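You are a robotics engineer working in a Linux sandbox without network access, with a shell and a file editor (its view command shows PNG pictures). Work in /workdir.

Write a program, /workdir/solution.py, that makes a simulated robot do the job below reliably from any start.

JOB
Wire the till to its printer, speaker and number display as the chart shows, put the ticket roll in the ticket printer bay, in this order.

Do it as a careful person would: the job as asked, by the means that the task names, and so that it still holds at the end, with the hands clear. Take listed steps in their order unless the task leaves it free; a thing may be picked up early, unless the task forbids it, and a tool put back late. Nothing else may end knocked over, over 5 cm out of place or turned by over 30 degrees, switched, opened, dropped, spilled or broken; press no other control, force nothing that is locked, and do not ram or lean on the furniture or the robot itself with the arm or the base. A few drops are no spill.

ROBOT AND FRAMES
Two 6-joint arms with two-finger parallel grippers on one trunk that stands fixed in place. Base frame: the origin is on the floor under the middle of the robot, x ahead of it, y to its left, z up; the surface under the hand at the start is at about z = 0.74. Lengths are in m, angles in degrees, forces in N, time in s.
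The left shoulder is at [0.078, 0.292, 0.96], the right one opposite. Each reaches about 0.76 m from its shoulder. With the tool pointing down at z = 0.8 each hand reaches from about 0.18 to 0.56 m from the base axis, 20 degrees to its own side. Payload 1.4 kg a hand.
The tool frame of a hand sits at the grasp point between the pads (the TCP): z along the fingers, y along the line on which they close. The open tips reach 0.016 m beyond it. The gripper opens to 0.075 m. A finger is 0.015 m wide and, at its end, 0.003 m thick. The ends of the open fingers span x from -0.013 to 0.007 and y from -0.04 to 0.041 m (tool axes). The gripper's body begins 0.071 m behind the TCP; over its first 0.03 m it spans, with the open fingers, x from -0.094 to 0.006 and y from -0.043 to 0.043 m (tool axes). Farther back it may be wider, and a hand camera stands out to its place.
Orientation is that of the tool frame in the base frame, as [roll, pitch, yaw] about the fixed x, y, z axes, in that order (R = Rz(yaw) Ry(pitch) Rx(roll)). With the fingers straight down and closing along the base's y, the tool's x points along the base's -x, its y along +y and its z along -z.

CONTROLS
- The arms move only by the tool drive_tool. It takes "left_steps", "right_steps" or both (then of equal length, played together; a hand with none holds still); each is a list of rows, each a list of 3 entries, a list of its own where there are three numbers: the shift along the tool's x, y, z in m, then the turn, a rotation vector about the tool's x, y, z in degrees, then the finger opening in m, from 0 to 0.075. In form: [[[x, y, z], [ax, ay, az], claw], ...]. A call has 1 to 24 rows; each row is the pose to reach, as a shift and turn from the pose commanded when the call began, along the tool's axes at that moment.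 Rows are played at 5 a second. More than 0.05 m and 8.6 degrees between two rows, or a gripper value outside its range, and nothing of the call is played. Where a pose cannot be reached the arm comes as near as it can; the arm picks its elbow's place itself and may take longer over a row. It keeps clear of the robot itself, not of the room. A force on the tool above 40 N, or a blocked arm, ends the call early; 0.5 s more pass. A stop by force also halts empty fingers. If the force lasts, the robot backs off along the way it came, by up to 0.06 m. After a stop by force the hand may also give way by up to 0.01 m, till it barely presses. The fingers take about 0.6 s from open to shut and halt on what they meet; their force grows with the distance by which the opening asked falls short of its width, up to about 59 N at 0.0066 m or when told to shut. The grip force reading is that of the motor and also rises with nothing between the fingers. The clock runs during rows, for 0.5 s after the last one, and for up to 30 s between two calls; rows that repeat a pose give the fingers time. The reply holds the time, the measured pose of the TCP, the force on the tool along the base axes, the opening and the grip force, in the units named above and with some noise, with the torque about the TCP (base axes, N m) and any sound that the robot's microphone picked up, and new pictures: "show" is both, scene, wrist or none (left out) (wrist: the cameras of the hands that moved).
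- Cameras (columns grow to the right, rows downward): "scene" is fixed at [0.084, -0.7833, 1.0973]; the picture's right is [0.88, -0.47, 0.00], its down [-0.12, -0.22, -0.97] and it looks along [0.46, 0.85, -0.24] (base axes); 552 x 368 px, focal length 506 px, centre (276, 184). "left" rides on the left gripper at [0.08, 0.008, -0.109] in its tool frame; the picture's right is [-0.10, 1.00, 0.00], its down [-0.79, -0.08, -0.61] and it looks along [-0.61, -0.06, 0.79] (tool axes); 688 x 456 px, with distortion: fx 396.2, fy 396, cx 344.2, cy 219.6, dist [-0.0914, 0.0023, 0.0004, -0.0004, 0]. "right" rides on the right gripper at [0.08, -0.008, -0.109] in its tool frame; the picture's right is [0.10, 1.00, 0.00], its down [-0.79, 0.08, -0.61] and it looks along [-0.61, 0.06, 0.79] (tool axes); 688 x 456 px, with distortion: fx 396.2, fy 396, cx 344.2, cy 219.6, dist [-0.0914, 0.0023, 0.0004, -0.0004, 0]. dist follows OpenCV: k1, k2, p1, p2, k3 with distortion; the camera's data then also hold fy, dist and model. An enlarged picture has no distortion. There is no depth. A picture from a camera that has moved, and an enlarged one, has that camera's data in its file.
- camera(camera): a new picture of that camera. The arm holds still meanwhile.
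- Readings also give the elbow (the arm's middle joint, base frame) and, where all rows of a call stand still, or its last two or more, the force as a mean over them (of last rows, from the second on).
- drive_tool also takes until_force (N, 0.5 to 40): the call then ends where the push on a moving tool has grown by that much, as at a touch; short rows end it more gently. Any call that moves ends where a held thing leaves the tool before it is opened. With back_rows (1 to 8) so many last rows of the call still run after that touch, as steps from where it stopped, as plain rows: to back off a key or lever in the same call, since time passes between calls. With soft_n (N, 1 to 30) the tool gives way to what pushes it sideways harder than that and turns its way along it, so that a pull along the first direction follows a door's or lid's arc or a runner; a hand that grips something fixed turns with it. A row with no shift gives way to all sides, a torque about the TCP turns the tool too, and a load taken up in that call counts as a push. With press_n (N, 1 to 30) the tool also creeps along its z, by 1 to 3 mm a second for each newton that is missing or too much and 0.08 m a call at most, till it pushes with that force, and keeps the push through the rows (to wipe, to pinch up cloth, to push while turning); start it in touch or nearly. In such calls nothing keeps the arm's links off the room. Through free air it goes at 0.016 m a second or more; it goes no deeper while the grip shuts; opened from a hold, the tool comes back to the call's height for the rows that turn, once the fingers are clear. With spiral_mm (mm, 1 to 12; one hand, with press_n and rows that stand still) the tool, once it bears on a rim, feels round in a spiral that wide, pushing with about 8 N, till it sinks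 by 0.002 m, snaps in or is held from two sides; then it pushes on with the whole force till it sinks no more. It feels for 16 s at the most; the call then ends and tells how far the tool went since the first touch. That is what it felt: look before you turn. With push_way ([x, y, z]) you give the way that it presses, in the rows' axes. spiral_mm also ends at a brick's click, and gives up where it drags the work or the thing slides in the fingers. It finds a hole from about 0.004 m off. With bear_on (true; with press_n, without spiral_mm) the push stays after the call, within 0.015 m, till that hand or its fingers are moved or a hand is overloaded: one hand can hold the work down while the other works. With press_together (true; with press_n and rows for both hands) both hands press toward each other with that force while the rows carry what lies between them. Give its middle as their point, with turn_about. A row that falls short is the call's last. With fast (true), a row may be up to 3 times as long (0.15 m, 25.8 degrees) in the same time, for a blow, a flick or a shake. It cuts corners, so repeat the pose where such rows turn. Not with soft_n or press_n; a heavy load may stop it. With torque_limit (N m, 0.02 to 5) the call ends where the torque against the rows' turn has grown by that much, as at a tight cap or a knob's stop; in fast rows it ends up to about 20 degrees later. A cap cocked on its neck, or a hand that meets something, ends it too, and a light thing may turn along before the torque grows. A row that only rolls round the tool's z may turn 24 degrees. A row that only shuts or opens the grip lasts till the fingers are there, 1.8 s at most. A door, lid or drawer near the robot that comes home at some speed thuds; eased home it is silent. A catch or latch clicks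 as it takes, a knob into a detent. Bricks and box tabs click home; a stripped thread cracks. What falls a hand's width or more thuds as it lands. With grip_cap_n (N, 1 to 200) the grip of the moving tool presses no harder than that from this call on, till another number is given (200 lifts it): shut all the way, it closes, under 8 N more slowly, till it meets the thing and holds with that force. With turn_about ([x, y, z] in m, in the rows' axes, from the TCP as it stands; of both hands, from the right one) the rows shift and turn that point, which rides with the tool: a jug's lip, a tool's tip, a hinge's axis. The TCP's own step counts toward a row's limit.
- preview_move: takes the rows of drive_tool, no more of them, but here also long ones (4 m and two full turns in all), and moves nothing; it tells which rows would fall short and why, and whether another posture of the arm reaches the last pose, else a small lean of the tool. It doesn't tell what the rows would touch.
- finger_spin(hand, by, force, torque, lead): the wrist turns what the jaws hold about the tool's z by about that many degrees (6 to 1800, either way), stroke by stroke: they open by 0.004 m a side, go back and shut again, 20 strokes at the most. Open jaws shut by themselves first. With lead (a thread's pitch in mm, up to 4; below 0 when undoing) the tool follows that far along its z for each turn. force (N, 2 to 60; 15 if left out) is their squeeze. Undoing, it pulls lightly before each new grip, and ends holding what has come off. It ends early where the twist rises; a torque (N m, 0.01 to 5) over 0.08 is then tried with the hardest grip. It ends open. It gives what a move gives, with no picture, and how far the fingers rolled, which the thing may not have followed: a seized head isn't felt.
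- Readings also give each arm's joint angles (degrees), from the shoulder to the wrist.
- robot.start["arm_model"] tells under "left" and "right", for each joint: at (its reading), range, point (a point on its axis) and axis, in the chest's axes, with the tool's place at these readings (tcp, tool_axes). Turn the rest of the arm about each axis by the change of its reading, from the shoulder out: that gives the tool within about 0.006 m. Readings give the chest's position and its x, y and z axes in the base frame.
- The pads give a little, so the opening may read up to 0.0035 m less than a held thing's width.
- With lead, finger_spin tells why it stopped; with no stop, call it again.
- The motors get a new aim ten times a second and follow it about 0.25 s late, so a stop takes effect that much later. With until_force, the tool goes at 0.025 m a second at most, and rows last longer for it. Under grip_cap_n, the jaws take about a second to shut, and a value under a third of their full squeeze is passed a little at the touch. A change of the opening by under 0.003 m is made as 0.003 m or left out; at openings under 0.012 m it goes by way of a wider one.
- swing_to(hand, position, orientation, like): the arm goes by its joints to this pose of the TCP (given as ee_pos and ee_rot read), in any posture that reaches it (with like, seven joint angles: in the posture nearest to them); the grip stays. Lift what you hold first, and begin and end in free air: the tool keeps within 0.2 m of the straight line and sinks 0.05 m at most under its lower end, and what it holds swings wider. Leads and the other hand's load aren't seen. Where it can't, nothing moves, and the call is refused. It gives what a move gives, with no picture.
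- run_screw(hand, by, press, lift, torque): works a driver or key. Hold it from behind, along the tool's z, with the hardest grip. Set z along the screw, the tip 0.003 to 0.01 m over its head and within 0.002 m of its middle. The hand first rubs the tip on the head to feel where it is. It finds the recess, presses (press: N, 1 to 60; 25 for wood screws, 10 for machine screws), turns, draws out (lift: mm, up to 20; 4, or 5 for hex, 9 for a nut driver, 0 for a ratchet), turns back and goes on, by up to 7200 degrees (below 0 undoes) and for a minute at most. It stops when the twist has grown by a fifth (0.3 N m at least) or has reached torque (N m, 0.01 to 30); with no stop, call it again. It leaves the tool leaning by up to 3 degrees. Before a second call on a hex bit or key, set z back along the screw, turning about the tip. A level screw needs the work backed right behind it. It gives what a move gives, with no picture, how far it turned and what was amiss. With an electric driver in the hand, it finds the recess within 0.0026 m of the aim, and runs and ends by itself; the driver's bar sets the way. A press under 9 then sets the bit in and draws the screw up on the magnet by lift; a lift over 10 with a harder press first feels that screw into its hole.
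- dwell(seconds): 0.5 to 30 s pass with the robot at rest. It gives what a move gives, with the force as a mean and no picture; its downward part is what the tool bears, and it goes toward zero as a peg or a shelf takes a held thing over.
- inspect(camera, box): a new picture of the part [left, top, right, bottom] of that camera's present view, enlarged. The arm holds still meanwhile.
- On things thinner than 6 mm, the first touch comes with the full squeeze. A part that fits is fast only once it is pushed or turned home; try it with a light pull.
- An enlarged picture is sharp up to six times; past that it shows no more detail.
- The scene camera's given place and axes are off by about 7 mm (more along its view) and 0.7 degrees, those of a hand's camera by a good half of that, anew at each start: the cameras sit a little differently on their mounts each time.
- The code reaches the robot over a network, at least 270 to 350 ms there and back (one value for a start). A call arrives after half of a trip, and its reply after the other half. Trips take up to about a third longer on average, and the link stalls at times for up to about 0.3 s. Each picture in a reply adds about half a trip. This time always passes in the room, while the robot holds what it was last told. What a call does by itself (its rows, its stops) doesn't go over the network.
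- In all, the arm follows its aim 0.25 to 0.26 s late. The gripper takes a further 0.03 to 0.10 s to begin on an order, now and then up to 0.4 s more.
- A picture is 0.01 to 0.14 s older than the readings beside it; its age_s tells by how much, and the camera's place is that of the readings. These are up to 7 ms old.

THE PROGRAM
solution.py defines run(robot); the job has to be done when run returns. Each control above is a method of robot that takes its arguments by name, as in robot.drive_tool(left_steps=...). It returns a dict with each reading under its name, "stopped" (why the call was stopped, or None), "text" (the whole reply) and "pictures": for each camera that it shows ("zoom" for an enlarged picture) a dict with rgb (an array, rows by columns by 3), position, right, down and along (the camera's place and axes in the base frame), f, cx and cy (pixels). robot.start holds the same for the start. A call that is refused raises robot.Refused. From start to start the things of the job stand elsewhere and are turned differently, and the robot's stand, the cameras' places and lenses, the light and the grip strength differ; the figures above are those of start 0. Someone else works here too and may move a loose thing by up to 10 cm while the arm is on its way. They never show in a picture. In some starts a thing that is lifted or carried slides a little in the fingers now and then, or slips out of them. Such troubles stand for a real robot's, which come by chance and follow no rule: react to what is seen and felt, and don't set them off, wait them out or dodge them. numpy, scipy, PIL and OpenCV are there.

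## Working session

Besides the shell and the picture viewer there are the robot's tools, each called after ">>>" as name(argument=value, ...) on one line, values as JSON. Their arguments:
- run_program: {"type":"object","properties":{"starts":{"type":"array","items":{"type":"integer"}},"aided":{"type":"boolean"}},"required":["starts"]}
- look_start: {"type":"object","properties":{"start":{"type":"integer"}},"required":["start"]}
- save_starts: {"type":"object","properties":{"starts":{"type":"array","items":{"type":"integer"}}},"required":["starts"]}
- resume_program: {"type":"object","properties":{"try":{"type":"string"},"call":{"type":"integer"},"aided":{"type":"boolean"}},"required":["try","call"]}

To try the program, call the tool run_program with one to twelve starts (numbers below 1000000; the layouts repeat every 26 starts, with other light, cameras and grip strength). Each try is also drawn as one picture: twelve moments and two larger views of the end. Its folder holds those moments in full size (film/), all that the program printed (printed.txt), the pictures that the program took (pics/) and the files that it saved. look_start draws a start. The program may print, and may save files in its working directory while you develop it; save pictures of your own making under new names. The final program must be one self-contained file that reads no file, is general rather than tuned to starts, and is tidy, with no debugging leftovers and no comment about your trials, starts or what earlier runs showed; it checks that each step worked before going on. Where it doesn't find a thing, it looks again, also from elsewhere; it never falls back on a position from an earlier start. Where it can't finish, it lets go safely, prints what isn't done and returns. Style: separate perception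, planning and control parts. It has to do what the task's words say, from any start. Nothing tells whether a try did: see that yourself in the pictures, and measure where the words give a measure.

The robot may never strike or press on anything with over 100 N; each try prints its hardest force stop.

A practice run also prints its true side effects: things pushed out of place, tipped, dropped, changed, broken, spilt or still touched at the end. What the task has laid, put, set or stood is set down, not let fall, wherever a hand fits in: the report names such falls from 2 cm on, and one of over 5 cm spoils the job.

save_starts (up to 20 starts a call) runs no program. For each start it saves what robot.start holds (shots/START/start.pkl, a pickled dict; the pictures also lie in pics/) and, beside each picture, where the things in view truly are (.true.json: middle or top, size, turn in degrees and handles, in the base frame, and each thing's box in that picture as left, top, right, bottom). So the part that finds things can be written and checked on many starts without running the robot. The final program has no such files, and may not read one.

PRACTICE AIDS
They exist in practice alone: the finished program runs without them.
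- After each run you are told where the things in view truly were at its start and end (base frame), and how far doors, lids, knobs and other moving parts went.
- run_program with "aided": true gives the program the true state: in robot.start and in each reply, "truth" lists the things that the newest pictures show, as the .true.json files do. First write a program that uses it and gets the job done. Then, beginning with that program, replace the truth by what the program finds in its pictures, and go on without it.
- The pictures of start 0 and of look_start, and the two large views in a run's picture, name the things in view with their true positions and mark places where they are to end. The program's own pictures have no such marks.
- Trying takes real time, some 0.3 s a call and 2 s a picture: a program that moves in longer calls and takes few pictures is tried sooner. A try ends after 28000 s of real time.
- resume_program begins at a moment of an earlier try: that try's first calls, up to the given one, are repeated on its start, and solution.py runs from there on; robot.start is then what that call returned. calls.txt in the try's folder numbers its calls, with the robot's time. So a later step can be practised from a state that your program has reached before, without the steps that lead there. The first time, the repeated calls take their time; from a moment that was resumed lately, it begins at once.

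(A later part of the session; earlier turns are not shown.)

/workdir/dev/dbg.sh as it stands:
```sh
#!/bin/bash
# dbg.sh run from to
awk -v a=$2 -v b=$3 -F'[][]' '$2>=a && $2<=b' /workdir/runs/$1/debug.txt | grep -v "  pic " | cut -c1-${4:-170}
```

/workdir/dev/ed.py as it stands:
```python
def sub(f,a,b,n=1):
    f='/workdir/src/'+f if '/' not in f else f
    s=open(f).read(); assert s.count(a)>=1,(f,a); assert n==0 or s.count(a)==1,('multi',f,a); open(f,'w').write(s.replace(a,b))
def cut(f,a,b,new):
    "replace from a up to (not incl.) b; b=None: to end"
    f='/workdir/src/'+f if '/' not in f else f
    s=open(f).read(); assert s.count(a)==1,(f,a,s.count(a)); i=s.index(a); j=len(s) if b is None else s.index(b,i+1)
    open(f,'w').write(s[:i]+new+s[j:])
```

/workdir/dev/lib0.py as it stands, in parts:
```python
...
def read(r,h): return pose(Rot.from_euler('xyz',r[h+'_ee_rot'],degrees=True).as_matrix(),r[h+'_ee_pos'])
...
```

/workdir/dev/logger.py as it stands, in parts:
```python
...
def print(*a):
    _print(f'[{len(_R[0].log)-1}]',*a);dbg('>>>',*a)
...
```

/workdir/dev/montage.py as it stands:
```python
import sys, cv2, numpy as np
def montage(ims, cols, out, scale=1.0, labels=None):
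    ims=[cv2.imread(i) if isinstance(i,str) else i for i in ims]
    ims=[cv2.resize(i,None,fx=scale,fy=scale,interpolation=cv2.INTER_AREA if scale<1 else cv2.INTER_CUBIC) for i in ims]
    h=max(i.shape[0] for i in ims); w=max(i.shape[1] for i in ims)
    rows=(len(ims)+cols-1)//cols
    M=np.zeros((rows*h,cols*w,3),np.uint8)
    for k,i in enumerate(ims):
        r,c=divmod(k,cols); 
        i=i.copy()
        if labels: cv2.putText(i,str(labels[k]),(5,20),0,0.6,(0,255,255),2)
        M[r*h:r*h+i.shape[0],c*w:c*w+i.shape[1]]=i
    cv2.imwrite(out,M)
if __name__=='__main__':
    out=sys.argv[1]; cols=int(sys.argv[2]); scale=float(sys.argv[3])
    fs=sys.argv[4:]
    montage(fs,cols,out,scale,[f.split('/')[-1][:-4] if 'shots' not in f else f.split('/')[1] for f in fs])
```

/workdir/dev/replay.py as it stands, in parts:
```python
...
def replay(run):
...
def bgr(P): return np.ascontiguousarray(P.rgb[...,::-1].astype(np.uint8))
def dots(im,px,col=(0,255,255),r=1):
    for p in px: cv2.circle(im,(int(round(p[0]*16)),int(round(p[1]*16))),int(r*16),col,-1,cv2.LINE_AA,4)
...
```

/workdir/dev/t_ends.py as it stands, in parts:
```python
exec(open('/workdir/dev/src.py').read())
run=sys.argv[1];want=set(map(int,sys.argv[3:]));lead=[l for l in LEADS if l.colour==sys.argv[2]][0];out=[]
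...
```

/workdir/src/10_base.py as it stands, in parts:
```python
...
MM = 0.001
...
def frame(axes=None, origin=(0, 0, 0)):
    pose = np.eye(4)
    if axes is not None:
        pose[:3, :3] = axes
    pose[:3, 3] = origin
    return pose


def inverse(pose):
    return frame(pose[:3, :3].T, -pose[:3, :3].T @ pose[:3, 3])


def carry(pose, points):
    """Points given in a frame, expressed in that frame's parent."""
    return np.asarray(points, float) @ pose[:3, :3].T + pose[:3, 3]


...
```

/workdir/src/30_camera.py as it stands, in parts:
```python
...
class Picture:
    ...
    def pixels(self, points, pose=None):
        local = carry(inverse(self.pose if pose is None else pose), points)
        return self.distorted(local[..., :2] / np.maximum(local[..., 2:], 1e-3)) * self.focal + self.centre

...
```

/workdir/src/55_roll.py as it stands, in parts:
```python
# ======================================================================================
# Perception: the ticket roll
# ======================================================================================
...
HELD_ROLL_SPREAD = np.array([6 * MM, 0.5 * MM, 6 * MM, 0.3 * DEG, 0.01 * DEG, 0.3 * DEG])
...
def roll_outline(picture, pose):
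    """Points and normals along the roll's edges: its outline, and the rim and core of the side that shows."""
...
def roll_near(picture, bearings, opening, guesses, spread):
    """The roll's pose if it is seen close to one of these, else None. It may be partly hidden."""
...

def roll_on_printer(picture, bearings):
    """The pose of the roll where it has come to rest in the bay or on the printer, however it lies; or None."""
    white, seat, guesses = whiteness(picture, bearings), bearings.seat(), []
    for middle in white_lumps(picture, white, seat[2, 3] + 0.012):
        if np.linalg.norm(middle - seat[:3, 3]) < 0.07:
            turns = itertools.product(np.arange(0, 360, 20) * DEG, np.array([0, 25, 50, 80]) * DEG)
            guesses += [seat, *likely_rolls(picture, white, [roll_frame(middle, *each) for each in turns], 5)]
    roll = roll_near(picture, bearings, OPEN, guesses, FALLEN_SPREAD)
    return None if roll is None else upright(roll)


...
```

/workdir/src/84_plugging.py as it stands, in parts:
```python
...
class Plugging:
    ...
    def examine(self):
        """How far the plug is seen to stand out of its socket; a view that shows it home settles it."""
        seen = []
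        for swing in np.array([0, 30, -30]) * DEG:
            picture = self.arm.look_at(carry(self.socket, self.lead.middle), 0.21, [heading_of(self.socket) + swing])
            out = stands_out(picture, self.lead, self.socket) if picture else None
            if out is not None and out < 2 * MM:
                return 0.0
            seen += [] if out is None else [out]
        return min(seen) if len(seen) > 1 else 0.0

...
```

```bash
cd /workdir; dev/dbg.sh 029_start56 305 400 175 | grep -v "roll_on" | head -90
```

```text
[307] ROLL PICK (442,446,774.9,h166) lean 0 side tilt 20
[310]   roll near (440,448,773.2,h166) [ 2.6 -1.8 -1.7 -0.3  0.  -0.2] [100. 100.] [([0.441, 0.448, 0.773], -103.0, 2)]
[312]   roll near (440,448,772.7,h166) [-0.3  0.5 -0.4 -0.2 -0.  -0.2] [100. 100.] [([0.441, 0.448, 0.773], -103.0, 2)]
[314]   roll near (441,446,773.9,h166) [-1.8  1.5  1.2 -0.1  0.   0.1] [100. 100.] [([0.441, 0.448, 0.773], -103.0, 2)]
[320]   bay True [-1.2 -7.8 -0.5 -0.2  0.1 -0.6]
[320]   roll near (535,317,879.1,h175) [ 1.5 -0.  11.  -0.   0.  -0.2] [34.8 24.4] [([0.533, 0.324, 0.873], -88.0, 15)]
[320]   roll at [-3.3 60.7 40.4] held [ 1.1  0.  21. ] w 0.0429 f [3.2, 13.6, 1.2] tilt 28
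[322]   bay False [0. 0. 0. 0. 0. 0.]
[322]   roll near (536,252,874.9,h178) [ 0.4 -0.1  9.8 -0.1 -0.  -0.1] [46.1 37.9] [([0.535, 0.256, 0.867], -90.0, 2)]
[322]   roll at [-2.3 -1.4 35. ] held [ 1.1  0.  21. ] w 0.0429 f [-2.2, 1.6, -1.3] tilt 25
[324]   bay False [0. 0. 0. 0. 0. 0.]
[324]   roll near (537,253,875.0,h179) [-0.1  0.1  9.3  0.2  0.  -0.2] [48.9 49.4] [([0.536, 0.257, 0.867], -90.0, 1)]
[324]   roll at [-1.4 -0.2 34.4] held [ 1.1  0.  21. ] w 0.0429 f [-3.3, 0.6, -1.5] tilt 25
[325]   roll at [-1.3  0.5 15.4] held [ 1.1  0.  21. ] w 0.0429 f [2.1, 1.1, 9.6] tilt 25
[326]   roll at [ 3.2  0.4 11.7] held [ 1.1  0.  21. ] w 0.0429 f [-6.6, 1.0, 25.9] tilt 26
[328]   bay False [0. 0. 0. 0. 0. 0.]
[328]   roll near (533,255,874.5,h179) [ 3.8  0.1  7.4 -0.3  0.   0.2] [32.2 31. ] [([0.533, 0.257, 0.866], -90.0, 5)]
[328]   roll at [-1.2  1.4 33.8] held [ 1.1  0.  21. ] w 0.0429 f [-1.5, 0.1, -2.2] tilt 25
[330]   bay False [0. 0. 0. 0. 0. 0.]
[330]   roll near (537,254,877.8,h179) [-0.4 -0.4  6.6 -0.2  0.   0.2] [28.1 31.9] [([0.533, 0.257, 0.867], -90.0, 5)]
[330]   roll at [-0.9  0.7 34.6] held [ 1.1  0.  21. ] w 0.0429 f [0.4, 0.0, -2.1] tilt 25
[331]   roll at [-2.   0.2 15.6] held [ 1.1  0.  21. ] w 0.0429 f [1.9, 1.1, 6.8] tilt 25
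[332]   roll at [ 1.8  0.1 11.3] held [ 1.1  0.  21. ] w 0.0429 f [-8.1, 1.6, 25.3] tilt 26
[334]   bay False [0. 0. 0. 0. 0. 0.]
[334]   roll near (532,255,873.9,h178) [ 4.9 -0.4  7.1 -0.7  0.   0.8] [34.  20.2] [([0.53, 0.257, 0.866], -90.0, 11)]
[334]   roll at [-0.9  2.1 33.4] held [ 1.1  0.  21. ] w 0.0429 f [-1.6, -0.3, -2.3] tilt 25
[336]   bay False [0. 0. 0. 0. 0. 0.]
[336]   roll near (532,256,875.1,h179) [ 4.6 -0.2  6.9 -0.4  0.   0.4] [32.2 25. ] [([0.53, 0.257, 0.867], -90.0, 11)]
[336]   roll at [-1.   2.9 34.3] held [ 1.1  0.  21. ] w 0.0429 f [0.7, -0.3, -2.4] tilt 25
[337]   roll at [-1.2  3.  15.1] held [ 1.1  0.  21. ] w 0.0429 f [2.6, -0.6, 5.1] tilt 25
[338]   roll at [ 3.5  3.  10.7] held [ 1.1  0.  21. ] w 0.0429 f [-7.4, -0.1, 23.5] tilt 26
[340]   bay False [0. 0. 0. 0. 0. 0.]
[340]   roll near (532,252,877.3,h179) [ 4.2 -0.1  4.4 -0.   0.  -0.1] [25.  38.9] [([0.528, 0.257, 0.868], -90.0, 17)]
[340]   roll at [-0.7 -1.1 34.1] held [ 1.1  0.  21. ] w 0.0429 f [-2.8, 0.6, -2.3] tilt 25
[342]   bay False [0. 0. 0. 0. 0. 0.]
[342]   roll near (531,252,877.7,h178) [ 4.9 -0.1  4.2 -0.3  0.   0.2] [33.3 23.9] [([0.528, 0.257, 0.868], -90.0, 17)]
[342]   roll at [-0.8 -1.3 34.5] held [ 1.1  0.  21. ] w 0.0429 f [2.5, 2.6, -1.1] tilt 25
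[344]   bay False [0. 0. 0. 0. 0. 0.]
[344]   roll near (531,252,877.5,h179) [ 4.5 -0.1  4.5 -0.3  0.   0.2] [29.3 36.7] [([0.528, 0.257, 0.868], -90.0, 17)]
[344]   roll at [-0.8 -1.1 34.5] held [ 1.1  0.  21. ] w 0.0429 f [2.9, 0.7, -0.4] tilt 25
[345]   roll at [ 1.  -1.  15.1] held [ 1.1  0.  21. ] w 0.0429 f [0.1, 2.1, 1.6] tilt 25
[346]   roll at [ 0.9 -1.  10.8] held [ 1.1  0.  21. ] w 0.0429 f [-6.2, 2.3, 24.4] tilt 26
[348]   bay False [0. 0. 0. 0. 0. 0.]
[348]   roll near (529,262,875.7,h179) [ 6.4  0.   4.7 -0.4  0.   0.4] [27.2 21.3] [([0.526, 0.263, 0.867], -90.0, 18)]
[348]   roll at [-1.7  8.4 33.6] held [ 1.1  0.  21. ] w 0.0429 f [0.8, -1.1, -2.4] tilt 25
[350]   bay False [0. 0. 0. 0. 0. 0.]
[350]   roll near (531,260,879.0,h179) [ 5.9 -0.1  4.2 -0.2  0.   0.2] [40.7 27.8] [([0.527, 0.261, 0.87], -90.0, 18)]
[350]   roll at [-0.5  6.7 36.3] held [ 1.1  0.  21. ] w 0.0429 f [-1.4, -0.6, -1.3] tilt 25
[351]   roll at [ 1.   6.3 14.6] held [ 1.1  0.  21. ] w 0.0429 f [-0.5, 0.4, 4.2] tilt 25
[352]   roll at [ 2.5  7.1 10.7] held [ 1.1  0.  21. ] w 0.0429 f [-4.7, -0.6, 22.6] tilt 26
[354]   bay False [0. 0. 0. 0. 0. 0.]
[354]   roll near (530,251,878.1,h179) [ 4.7 -0.1  3.5  0.1  0.  -0.2] [30.  35.6] [([0.525, 0.256, 0.868], -90.0, 20)]
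[354]   roll at [-1.7 -2.  34.3] held [ 1.1  0.  21. ] w 0.0429 f [-0.4, 2.4, -2.3] tilt 25
[356]   bay False [0. 0. 0. 0. 0. 0.]
[356]   roll near (529,251,879.3,h179) [ 5.5 -0.1  3.2  0.1  0.  -0.2] [34.4 28.9] [([0.525, 0.256, 0.869], -90.0, 20)]
[356]   roll at [-1.7 -2.3 35.6] held [ 1.1  0.  21. ] w 0.0429 f [-1.6, 1.3, -2.2] tilt 25
[358]   bay False [0. 0. 0. 0. 0. 0.]
[358]   roll near (530,252,879.0,h179) [ 4.9  0.1  3.5  0.1  0.  -0.2] [36.3 38.9] [([0.525, 0.256, 0.869], -90.0, 20)]
[358]   roll at [-1.7 -1.9 35.1] held [ 1.1  0.  21. ] w 0.0429 f [3.2, 0.2, 0.3] tilt 25
[359]   roll at [ 1.7 -1.6 14.5] held [ 1.1  0.  21. ] w 0.0429 f [2.8, 2.6, 4.2] tilt 26
[360]   roll at [ 2.3 -1.3 10.9] held [ 1.1  0.  21. ] w 0.0429 f [-7.8, 3.0, 21.5] tilt 26
[360] >>> Trying again, as the roll does not go down into the bay.
[360]   roll at [ 2.3 -1.3 10.9] held [ 1.1  0.  21. ] w 0.0429 f [-7.8, 3.0, 21.5] tilt 26
[371] ROLL PICK (381,366,768.4,h12) lean 0 side tilt 20
[374]   roll near (380,366,769.1,h12) [-0.2 -0.3  0.7  0.5 -0.  -0.2] [97.1 97.1] [([0.382, 0.366, 0.769], -78.0, 37)]
[376]   roll near (381,365,768.3,h12) [-0.  -0.9 -0.8  0.5  0.  -0.1] [95.1 95.1] [([0.382, 0.366, 0.769], -78.0, 37)]
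[378]   roll near (380,366,768.2,h12) [-0.   1.1 -0.   0.5 -0.   0.3] [76. 75.] [([0.382, 0.366, 0.769], -78.0, 37)]
[384]   bay True [ 0.1  5.4 -0.8  0.   0.1  0. ]
[384]   roll near (534,252,885.4,h179) [-0.1  0.2 -1.  -0.2 -0.   0.3] [100. 100.] [([0.535, 0.254, 0.884], -91.0, 33)]
[384]   roll at [-1.3 -6.4 36.4] held [ 0.2  0.  20.8] w 0.0435 f [-2.4, 0.5, -1.2] tilt 25
[386]   bay True [ 0.   0.5 -0.6  0.   0.1  0.1]
[386]   roll near (534,259,883.6,h179) [-0.1  0.1  0.2 -0.3 -0.   0.2] [100. 100.] [([0.535, 0.26, 0.882], -90.0, 33)]
[386]   roll at [-1.2  0.1 34.6] held [ 0.1  0.  21. ] w 0.0435 f [-3.1, 0.3, -1.5] tilt 25
[387]   roll at [-0.9  0.2 11.5] held [ 0.1  0.  21. ] w 0.0435 f [0.7, 0.8, -0.6] tilt 24
[388]   roll at [-1.4  0.4 -0.5] held [ 0.1  0.  21. ] w 0.0435 f [3.8, -0.5, 4.8] tilt 25
[396]   SEATED blue 0.97 [ 1.  -0.  -0.1] 
[399]   SEATED blue 0.99 [-1. -0.  1.] 
```

```bash
cd /workdir; dev/dbg.sh 029_start62 170 250 150; echo; dev/dbg.sh 029_start63 262 290 150; echo;  dev/dbg.sh 028_start50 165 230 150
```

```text
[173]   lying green []
[176]   lying green [('VAGUE 268,-157', 13)]
[176] STUDY right the green lead into the till
[179]  device (487,-94,740.0,h6) off [ 0.  -0.1 -0.1 -0.6  0.2 -3.2] mount [-1.7 -2.  -5.6 -0.2 -0.2 -0.2]
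[187]   lying green [('(263,-143,751.2,h112)', 0)]
[189] PICK right the green lead into the till (263,-143,751.2,h112) tilt 44
[192]   near ('(262,-144,749.4,h112)', array([-0.3,  1.2, -1.9,  0. ,  0. , -0.3])) 0.73 true [0.263, -0.154, 0.748] 23.0 90
[194]   near ('(262,-144,748.6,h113)', array([-0. , -0.3, -0.8,  0. ,  0. ,  0.5])) 0.65 true [0.263, -0.154, 0.748] 23.0 90
[196]  grasp w 0.0108 f [0.7, -0.4, 0.1]
[197]  picked w 0.0108 [-0.3  0.  -1.9 -0.3  0.1 -0.1]
[201]   held [ 5.4  0.5 -0.7 -0.8  0.1  0.3] 0.97
[201]  SIGHT [-14.6   0.6   1.1  -0.7   0.1   0.3] true [0.447, -0.195, 0.787] -84.0 89
[203]   held [ 0.9  0.1 -0.8 -0.1 -0.7  0. ] 1.00
[203]  SIGHT [-2.7  2.6 -0.7 -0.2 -0.7  0.4] true [0.457, -0.193, 0.785] -84.0 89
[205]   held [ 0.3 -0.   0.3 -0.2  0.1 -0.2] 1.00
[205]  SIGHT [-4.1  0.6 -0.7 -0.2 -0.2 -0.2] true [0.456, -0.195, 0.785] -84.0 89
[206]  PUSH 0 0N [0. 0.] 1 -> [-1.4 -0.4 -0.3  0.1 -0.  -0. ] f [-1.7  0.4 -0.2]
[207]  PUSH 4 4N [0. 0.] 1 -> [ 5.8  0.3  3.6 -0.1 -0.5 -0.3] f [-10.2  -1.8   5.8]
[208]  PUSH 10 9N [0. 0.] 1 -> [ 7.6 -0.4  0.9 -0.2  0.5 -0.2] f [-23.1  -2.8  10.6]
[209]  PUSH -8 0N [0. 0.] 1 -> [-10.2  -0.2  -2.2   0.    0.3   0. ] f [ 2.6 -0.3 -1.5]
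[211]   held [ 0.  -0.3  2.   0.6 -5.1 -0.5] 0.97
[211]  SIGHT [-9.8 -0.9  2.1  0.6 -4.8 -0.6] true [0.45, -0.197, 0.786] -85.0 93
[213]   held [-0.4  0.1  0.7 -0.1  0.3  0. ] 1.00
[213]  SIGHT [-4.8  1.7  1.8 -0.2 -0.1 -0. ] true [0.455, -0.194, 0.788] -84.0 89
[215]   held [ 0.7 -0.  -0.5  0.2 -0.1  0.1] 0.97
[215]  SIGHT [-5.   0.7 -0.4 -0.1 -0.   0.1] true [0.455, -0.195, 0.786] -84.0 89
[216]  PUSH 0 0N [0. 0.] 1 -> [-0.9  0.  -0.6 -0.1 -0.   0. ] f [-1.4 -0.3  0.4]
[217]  PUSH 4 4N [0. 0.] 1 -> [ 6.   0.   0.5  0.1 -0.6 -0.3] f [-3.5 -0.4  1. ]
[218]  PUSH 10 9N [0. 0.] 1 -> [11.7 -0.5  0.7 -0.2 -0.3 -0.4] f [-8.7 -1.  -4.5]
[219]  PUSH 15 12N [0. 0.] 1 -> [17.6 -0.8  1.4 -0.1 -0.6 -0.2] f [-13.2  -1.2  -2.7]
[220]  PUSH 15 15N [0. 0.] 1 -> [18.4 -1.1  2.4  0.1 -0.6 -0.3] f [-11.6   0.2  -6.4]
[221]  PUSH 15 18N [0. 0.] 1 -> [19.3 -1.1  3.5 -0.1 -0.7 -0.5] f [-12.9  -0.5  -9.9]
[222]  PUSH 15 21N [0. 0.] 1 -> [20.4 -0.8  4.1 -0.4 -1.2 -0.6] f [-15.2  -2.7  -9.1]
[223]    ! [] stopped in row 5 (right hand): the arm was blocked; the commanded pose is now the measured one
[224]  PUSH 15 24N [0. 0.] 1 -> [12.4 -1.  -1.6 -0.5  1.1 -0.2] f [-1.3  0.5  2.5]
[225]  PUSH 15 9N [0. 0.] 1 -> [16.6 -1.   1.1  0.1 -0.1 -0.2] f [-8.6 -0.5 -1.5]
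[226]  PUSH 15 0N [0. 0.] 1 -> [14.  -0.7 -1.5 -0.1  0.3 -0.1] f [-4.9 -0.4  3.6]
[227]  PUSH -8 0N [0. 0.] 1 -> [-0.1 -0.   4.1  0.3 -1.9  0.1] f [ 2.3 -1.  -1.4]
[229]   held [-0.8  0.  -0.1  0.4  1.   0.2] 1.00
[229]  SIGHT [-0.4 -1.2  4.   0.8 -0.8  0. ] true [0.461, -0.196, 0.79] -84.0 90
[231]   held [ 0.1 -0.2 -0.2  0.2  0.   0. ] 0.97
[231]  SIGHT [ 5.  -1.4  5.1  0.5 -2.1 -0.3] true [0.465, -0.196, 0.79] -85.0 91
[233]   held [-0.5  0.1 -0.1  0.2  0.  -0. ] 0.97
[233]  SIGHT [-3.3 -1.8  1.3  0.3 -0.4 -0. ] true [0.457, -0.197, 0.787] -84.0 90
[235]   held [ 0.4  0.   0.3 -0.2 -0.2 -0. ] 0.97
[235]  SIGHT [-3.8 -1.   0.7 -0.2 -0.2  0. ] true [0.457, -0.196, 0.787] -84.0 89
[236]  PUSH 0 0N [-1.5  0. ] 1 -> [-0.6 -1.5  0.  -0.2 -0.3 -0. ] f [-1.9 -0.9  1.9]
[237]  PUSH 4 4N [-1.5  0. ] 1 -> [ 7.  -2.   0.5  0.1 -0.8 -0. ] f [-3.1  1.3 -2.5]
[238]  PUSH 10 9N [-1.5  0. ] 1 -> [14.8 -1.3  1.3  0.1 -0.7 -0. ] f [-7.3  0.5 -6.5]
[239]  PUSH 15 12N [0. 0.] 1 -> [17.3 -1.3  1.8 -0.4 -0.6 -0.3] f [-12.5  -2.3  -3.6]
[240]  PUSH 15 15N [0. 0.] 1 -> [18.5 -1.1  2.6 -0.3 -0.8 -0.2] f [-8.6 -1.4 -4.1]
[241]  PUSH 15 18N [0. 0.] 1 -> [19.6 -1.5  3.5 -0.2 -1.  -0.3] f [-15.2  -1.1  -7. ]
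[242]    ! ['heard: snap'] None
[242]  PUSH 15 21N [0. 0.] 1 -> [24.3 -1.6  4.5  0.1 -1.6 -0.5] f [-13.1  -0.2 -10.1]
[243]  PUSH 15 -3N [0. 0.] 1 -> [16.6  1.1 -0.7  0.2 -0.3  0.3] f [ 7.5  1.2 -5.8]
[244]  PUSH 15 9N [0. 0.] 1 -> [20.6 -1.4  1.8  0.1 -0.8 -0.2] f [ -6.   -0.4 -10.2]
[245]  PUSH 15 0N [0. 0.] 1 -> [17.7  1.3  0.1  0.1 -0.2  0.3] f [ 5.   0.3 -8.7]
[247] >>> Plugged the green lead into the till.

[264]   near ('(447,228,749.9,h37)', array([-0. ,  1.8,  3.3,  0. ,  0. , -0.8])) 0.62 true [0.427, 0.214, 0.753] -55.0 77
[266]   near ('(440,237,746.8,h52)', array([ 0.1, 11.4, -3.1,  0. ,  0. , 14.4])) 0.61 true [0.425, 0.22, 0.748] -32.0 86
[269]  grasp w 0.0107 f [0.4, 1.0, 3.8]
[270]  picked w 0.0107 [-3.   0.  -2.4  1.9  0.6 -0.2]
[274]   held [14.5  0.1 -0.8 -0.2  1.7 -0.6] 0.00
[274]  SIGHT [-6.6  0.7 -0.2 -0.2  1.4 -0.6] true [0.484, 0.084, 0.785] -89.0 89
[276]   held [ 1.5  0.1 -0.3 -0.1 -0.6  0. ] 0.83
[276]  SIGHT [-2.8  2.2 -1.  -0.  -0.1  0.1] true [0.487, 0.086, 0.784] -88.0 90
[278]   held [ 0.5 -0.5  0.3  0.4 -0.1  0.1] 0.97
[278]  SIGHT [-3.   0.3 -0.5  0.5 -0.  -0. ] true [0.486, 0.084, 0.785] -88.0 90
[279]  PUSH 0 0N [0. 0.] 1 -> [ 1.4 -1.8  2.7  0.1 -0.2  0. ] f [-1.8  1.3  0.6]
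[280]  PUSH 4 4N [0. 0.] 1 -> [ 6.9 -1.5  3.4 -0.  -0.6  0.3] f [-5.8  1.  -0.4]
[281]  PUSH 10 9N [0. 0.] 1 -> [12.7  0.6  3.6  0.1 -0.6  0.5] f [-9.7  0.7  2.3]
[282]  PUSH 11 12N [0. 0.] 1 -> [14.3  1.   4.2  0.1 -0.8  0.6] f [-12.   -1.9   1.8]
[283]    ! ['heard: snap'] None
[283]  PUSH 11 15N [0. 0.] 1 -> [18.7  0.5  5.4 -0.3 -1.4  0.8] f [-13.5   1.2  -3.5]
[284]  PUSH 11 -3N [0. 0.] 1 -> [12.9 -2.7  1.7 -0.6 -0.5 -0.3] f [ 2.7  1.9 -1.5]
[285]  PUSH 11 9N [0. 0.] 1 -> [17.1 -0.1  4.7 -0.6 -1.3  0.5] f [-5.9  1.7 -4.2]
[286]  PUSH 11 0N [0. 0.] 1 -> [14.4 -1.1  2.7 -0.3 -0.7  0.1] f [ 0.6 -0.6 -3.1]
[288] >>> Plugged the red lead into the till.

[165]   near ('(446,160,746.6,h44)', array([ 0.2,  0.4,  1. ,  0. ,  0. , -0.2])) 0.99 true [0.439, 0.146, 0.746] -46.0 90
[167]   near ('(446,160,746.4,h44)', array([ 0.2, -0. , -0.2,  0. ,  0. , -0.3])) 0.94 true [0.439, 0.146, 0.746] -46.0 90
[169]  grasp w 0.0108 f [1.0, -1.1, -0.8]
[170]  picked w 0.0108 [ 0.4  0.  -0.3 -0.  -0.  -0.4]
[174]   held [ 5.1  0.3  0.1  0.2 -1.   0.6] 0.93
[174]  SIGHT [-15.6   0.6   1.8   0.3  -1.1   0.8] true [0.49, 0.1, 0.787] -89.0 90
[176]   held [-0.6 -0.   0.1  0.3  0.2  0.1] 1.00
[176]  SIGHT [-4.2 -0.5  0.6 -0.1  0.   0.4] true [0.502, 0.1, 0.786] -90.0 89
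[177]  PUSH 0 0N [0. 0.] 1 -> [-0.9  0.6 -0.6 -0.1  0.2  0. ] f [-2.6  1.6  0.5]
[178]  PUSH 4 4N [0. 0.] 1 -> [ 6.4  0.2  1.8 -0.2 -0.6  0.3] f [-5.2  1.7 -1.7]
[179]  PUSH 10 9N [0. 0.] 1 -> [14.   0.6  2.1 -0.2 -1.   0.4] f [-8.   0.7 -3.3]
[180]  PUSH 15 12N [0. 0.] 1 -> [17.   1.2  2.4  0.3 -0.4  0.4] f [-15.6   2.8   0.6]
[181]  PUSH 15 15N [0. 0.] 1 -> [18.6  1.5  3.2  0.1 -0.7  0.5] f [-10.3  -2.6  -0.7]
[182]    ! ['heard: snap'] None
[182]  PUSH 15 18N [0. 0.] 1 -> [22.8  1.3  4.9 -0.2 -1.5  0.7] f [-13.8   1.6  -7.6]
[183]  PUSH 15 -3N [0. 0.] 1 -> [16.5 -2.1 -0.5 -0.3 -0.3 -0.1] f [ 3.4 -1.4 -1.3]
[184]  PUSH 15 9N [0. 0.] 1 -> [20.5  0.5  2.7 -0.3 -1.1  0.5] f [-4.4  0.4 -5.2]
[185]  PUSH 15 0N [0. 0.] 1 -> [17.5 -2.1  0.7 -0.3 -0.5 -0. ] f [ 5.3 -2.1 -4.6]
[187] >>> Plugged the green lead into the till.
[191]   SEATED green 0.99 [ 1.5  0.2 -1.2] 
[196]   SEATED green 0.99 [-2.9 -2.6 -1.4] 
[199]   SEATED green 0.98 [-2.8 -3.  -1.2] 
[202]   SEATED green 0.99 [-3.  -3.4 -1.5] 
[202] RESEAT the green lead into the speaker 0.0028156639237176817
[202] STUDY right the green lead into the speaker
[211]  device (531,-26,740.0,h-0) off [-0.   0.7 -0.7  1.9 -0.7  0.2] mount [-2.2  3.  -3.  -0.1 -0.3 -0.2]
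[219]  grasp w 0.0108 f [-1.9, -0.6, 1.0]
[220]  PUSH 15 12N [0. 0.] 1 -> [15.4 -2.1  2.6 -0.3 -0.2 -0.3] f [-14.9  -3.   -0.2]
[221]  PUSH 15 15N [0. 0.] 1 -> [16.3 -2.8  3.3 -0.3 -0.3 -0.3] f [-14.8   2.8   2.7]
[222]  PUSH 15 18N [0. 0.] 1 -> [17.  -2.8  3.7 -0.4 -0.4 -0.4] f [-21.4  -3.4  -0.7]
[223]  PUSH 15 21N [0. 0.] 1 -> [18.1 -3.4  4.2 -0.4 -0.5 -0.5] f [-19.7   2.1   4.3]
[224]  PUSH 15 24N [0. 0.] 1 -> [19.  -3.8  4.7 -0.4 -0.7 -0.7] f [-20.5   2.8   3.6]
[225]  PUSH 15 9N [0. 0.] 1 -> [14.7 -1.9  1.4 -0.6  0.1 -0.1] f [-12.9  -3.1   3.2]
[226]  PUSH 15 0N [0. 0.] 1 -> [12.  -0.7 -0.5 -0.3  0.6  0.2] f [-6.9 -3.7  1.7]
```

```bash
cd /workdir; cat dev/src.py dev/replay.py | head -60; cat > /tmp/e7.py <<'EOF'
exec(open('/workdir/dev/ed.py').read())
sub('84_plugging.py','out < 2 * MM:','out < 2.5 * MM:')
f='55_roll.py'
sub(f,'''def roll_on_printer(picture, bearings):''','''def held_roll(picture, bearings, opening, middle):
    """The middle of the roll in the fingers, in the tool frame, sought round the last known one; or None."""
    tool = bearings.tool()
    for slides in ([(0, 0, 0)], itertools.product((-9, 0, 9), [0], (-6, 3, 12, 21))):
        guesses = [tool @ frame(None, middle + np.multiply(slide, MM)) for slide in slides]
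        roll = roll_near(picture, bearings, opening, guesses, HELD_ROLL_SPREAD)
        if roll is not None:
            return carry(inverse(tool), roll[:3, 3]) * (1, 0, 1)
    return None


def roll_on_printer(picture, bearings):''')
EOF
python /tmp/e7.py; cat > dev/t_held.py <<'EOF'
exec(open('/workdir/dev/src.py').read())
run=sys.argv[1];want=set(map(int,sys.argv[2:]))
for i,r,c,h,P,B,seen in replay(run):
    if i in want:
        t=time.time();m=held_roll(P,B[h],r[h+'_width'],np.array([.0011,0,.021]));t=time.time()-t
        T=[x['centre'] for x in r['truth'] if x['name']=='ticket roll']
        print(i,'%.2fs'%t,None if m is None else (m*1000,carry(B[h].tool(),m)*1000),T)
        im=bgr(P)
        if m is not None:
            q=B[h].tool()@frame(None,m);dots(im,P.pixels(carry(q,roll_outline(P,q)[0])))
        cv2.imwrite(f'/tmp/h_{i}.jpg',im)
    if i>max(want): break
EOF
python dev/t_held.py 029_start56 320 322 324 336 358 384; python dev/montage.py dev/m0.png 3 0.6 /tmp/h_{320,322,324,336,358,384}.jpg
```

```text
import os
os.environ['OMP_NUM_THREADS']='1';os.environ['OPENBLAS_NUM_THREADS']='1'
import glob,sys,pickle,time,json
sys.path.insert(0,'/workdir/dev')
from montage import montage
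for _f in sorted(glob.glob('/workdir/src/*.py')): exec(compile(open(_f).read(),_f,'exec'))
np.set_printoptions(suppress=True,linewidth=200,precision=2)
U=np.array([MM]*3+[DEG]*3)
def rtool(r,h): return frame(Rotation.from_euler('xyz',r[h+'_ee_rot'],degrees=True).as_matrix(),r[h+'_ee_pos'])
def truths(s):
    L={}
    for ss in (s%26,s%26+26):
      if ss<40:
       for c in ['scene','left','right']:
        for t in json.load(open(f'/workdir/shots/{ss}/pics/000_{c}.true.json'))['things']: L[(t['name'],str(t.get('centre')))]=t
    return list(L.values())
exec(open('/workdir/dev/replay.py').read())
def load(run):
  L=pickle.load(open(f'/workdir/runs/{run}/log.pkl','rb'))
  for r in L:
    for d in (r.get('pictures') or {}).values():
      if d['rgb'].ndim<3: d['rgb']=cv2.imdecode(d['rgb'],1)
  return L
def replay(run):
  L=load(run)
  kin={h:Kinematics(L[0],h) for h in HANDS}
  pics=[Picture(L[0]['pictures'][c]) for c in ('scene','left','right')]
  row,sc=find_row(pics); B={h:Bearings(kin[h],row) for h in HANDS}
  for i,r in enumerate(L):
    if 'left_ee_pos' in r:
      for h in HANDS: B[h].note_reading(rtool(r,h),np.radians(r[h+'_joint angles'])[kin[h].moving])
      last=r
    for c,d in r.get('pictures',{}).items():
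      if c=='scene' or (c=='zoom' and r.get('tag')=='side'): continue
      h=c if c!='zoom' else min(HANDS,key=lambda h:np.linalg.norm(np.subtract(last[h+'_ee_pos'],d['position'])))
      P=Picture(d)
      B[h].learn_from(B['left' if h=='right' else 'right'])
      seen=P.marks=B[h].observe(P,last[h+'_width'])
      yield i,r,c,h,P,B,seen
def bgr(P): return np.ascontiguousarray(P.rgb[...,::-1].astype(np.uint8))
def dots(im,px,col=(0,255,255),r=1):
    for p in px: cv2.circle(im,(int(round(p[0]*16)),int(round(p[1]*16))),int(r*16),col,-1,cv2.LINE_AA,4)
def draw_plug(im,P,lead,pose,col=(0,255,255),r=1):
    pts,_=plug_outline(lead,carry(inverse(pose),P.pose[:3,3]))
    dots(im,P.pixels(carry(pose,pts)),col,r)
    dots(im,P.pixels(carry(pose,[[lead.tip,0,0]])),(255,0,255),2*r)
def dump(W):
  for k,v in W.part.items():
    if k=='play' or (k in DEVICES and k not in W.found): continue
    sc=U if k=='mount' else (np.array([MM,MM,DEG]) if k in DEVICES else DEG)
    print('  ',k,W.state[v]/sc,np.sqrt(np.diag(W.covariance))[v]/sc)
320 1.32s (array([ 7.03, -0.  , 35.84]), array([531.86, 313.63, 873.36])) [[0.533, 0.324, 0.873]]
322 1.38s (array([ 7.29,  0.  , 35.86]), array([532.18, 252.27, 867.75])) [[0.535, 0.256, 0.867]]
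324 1.42s (array([ 6.92,  0.  , 35.9 ]), array([533.53, 253.4 , 867.35])) [[0.536, 0.257, 0.867]]
336 1.41s (array([11.96, -0.  , 33.14]), array([528.26, 256.5 , 867.77])) [[0.53, 0.257, 0.867]]
358 1.45s (array([15.49,  0.  , 30.21]), array([522.98, 252.05, 869.88])) [[0.525, 0.256, 0.869]]
384 0.14s (array([ 0.15,  0.  , 20.84]), array([532.96, 252.47, 884.54])) [[0.535, 0.254, 0.884]]
```

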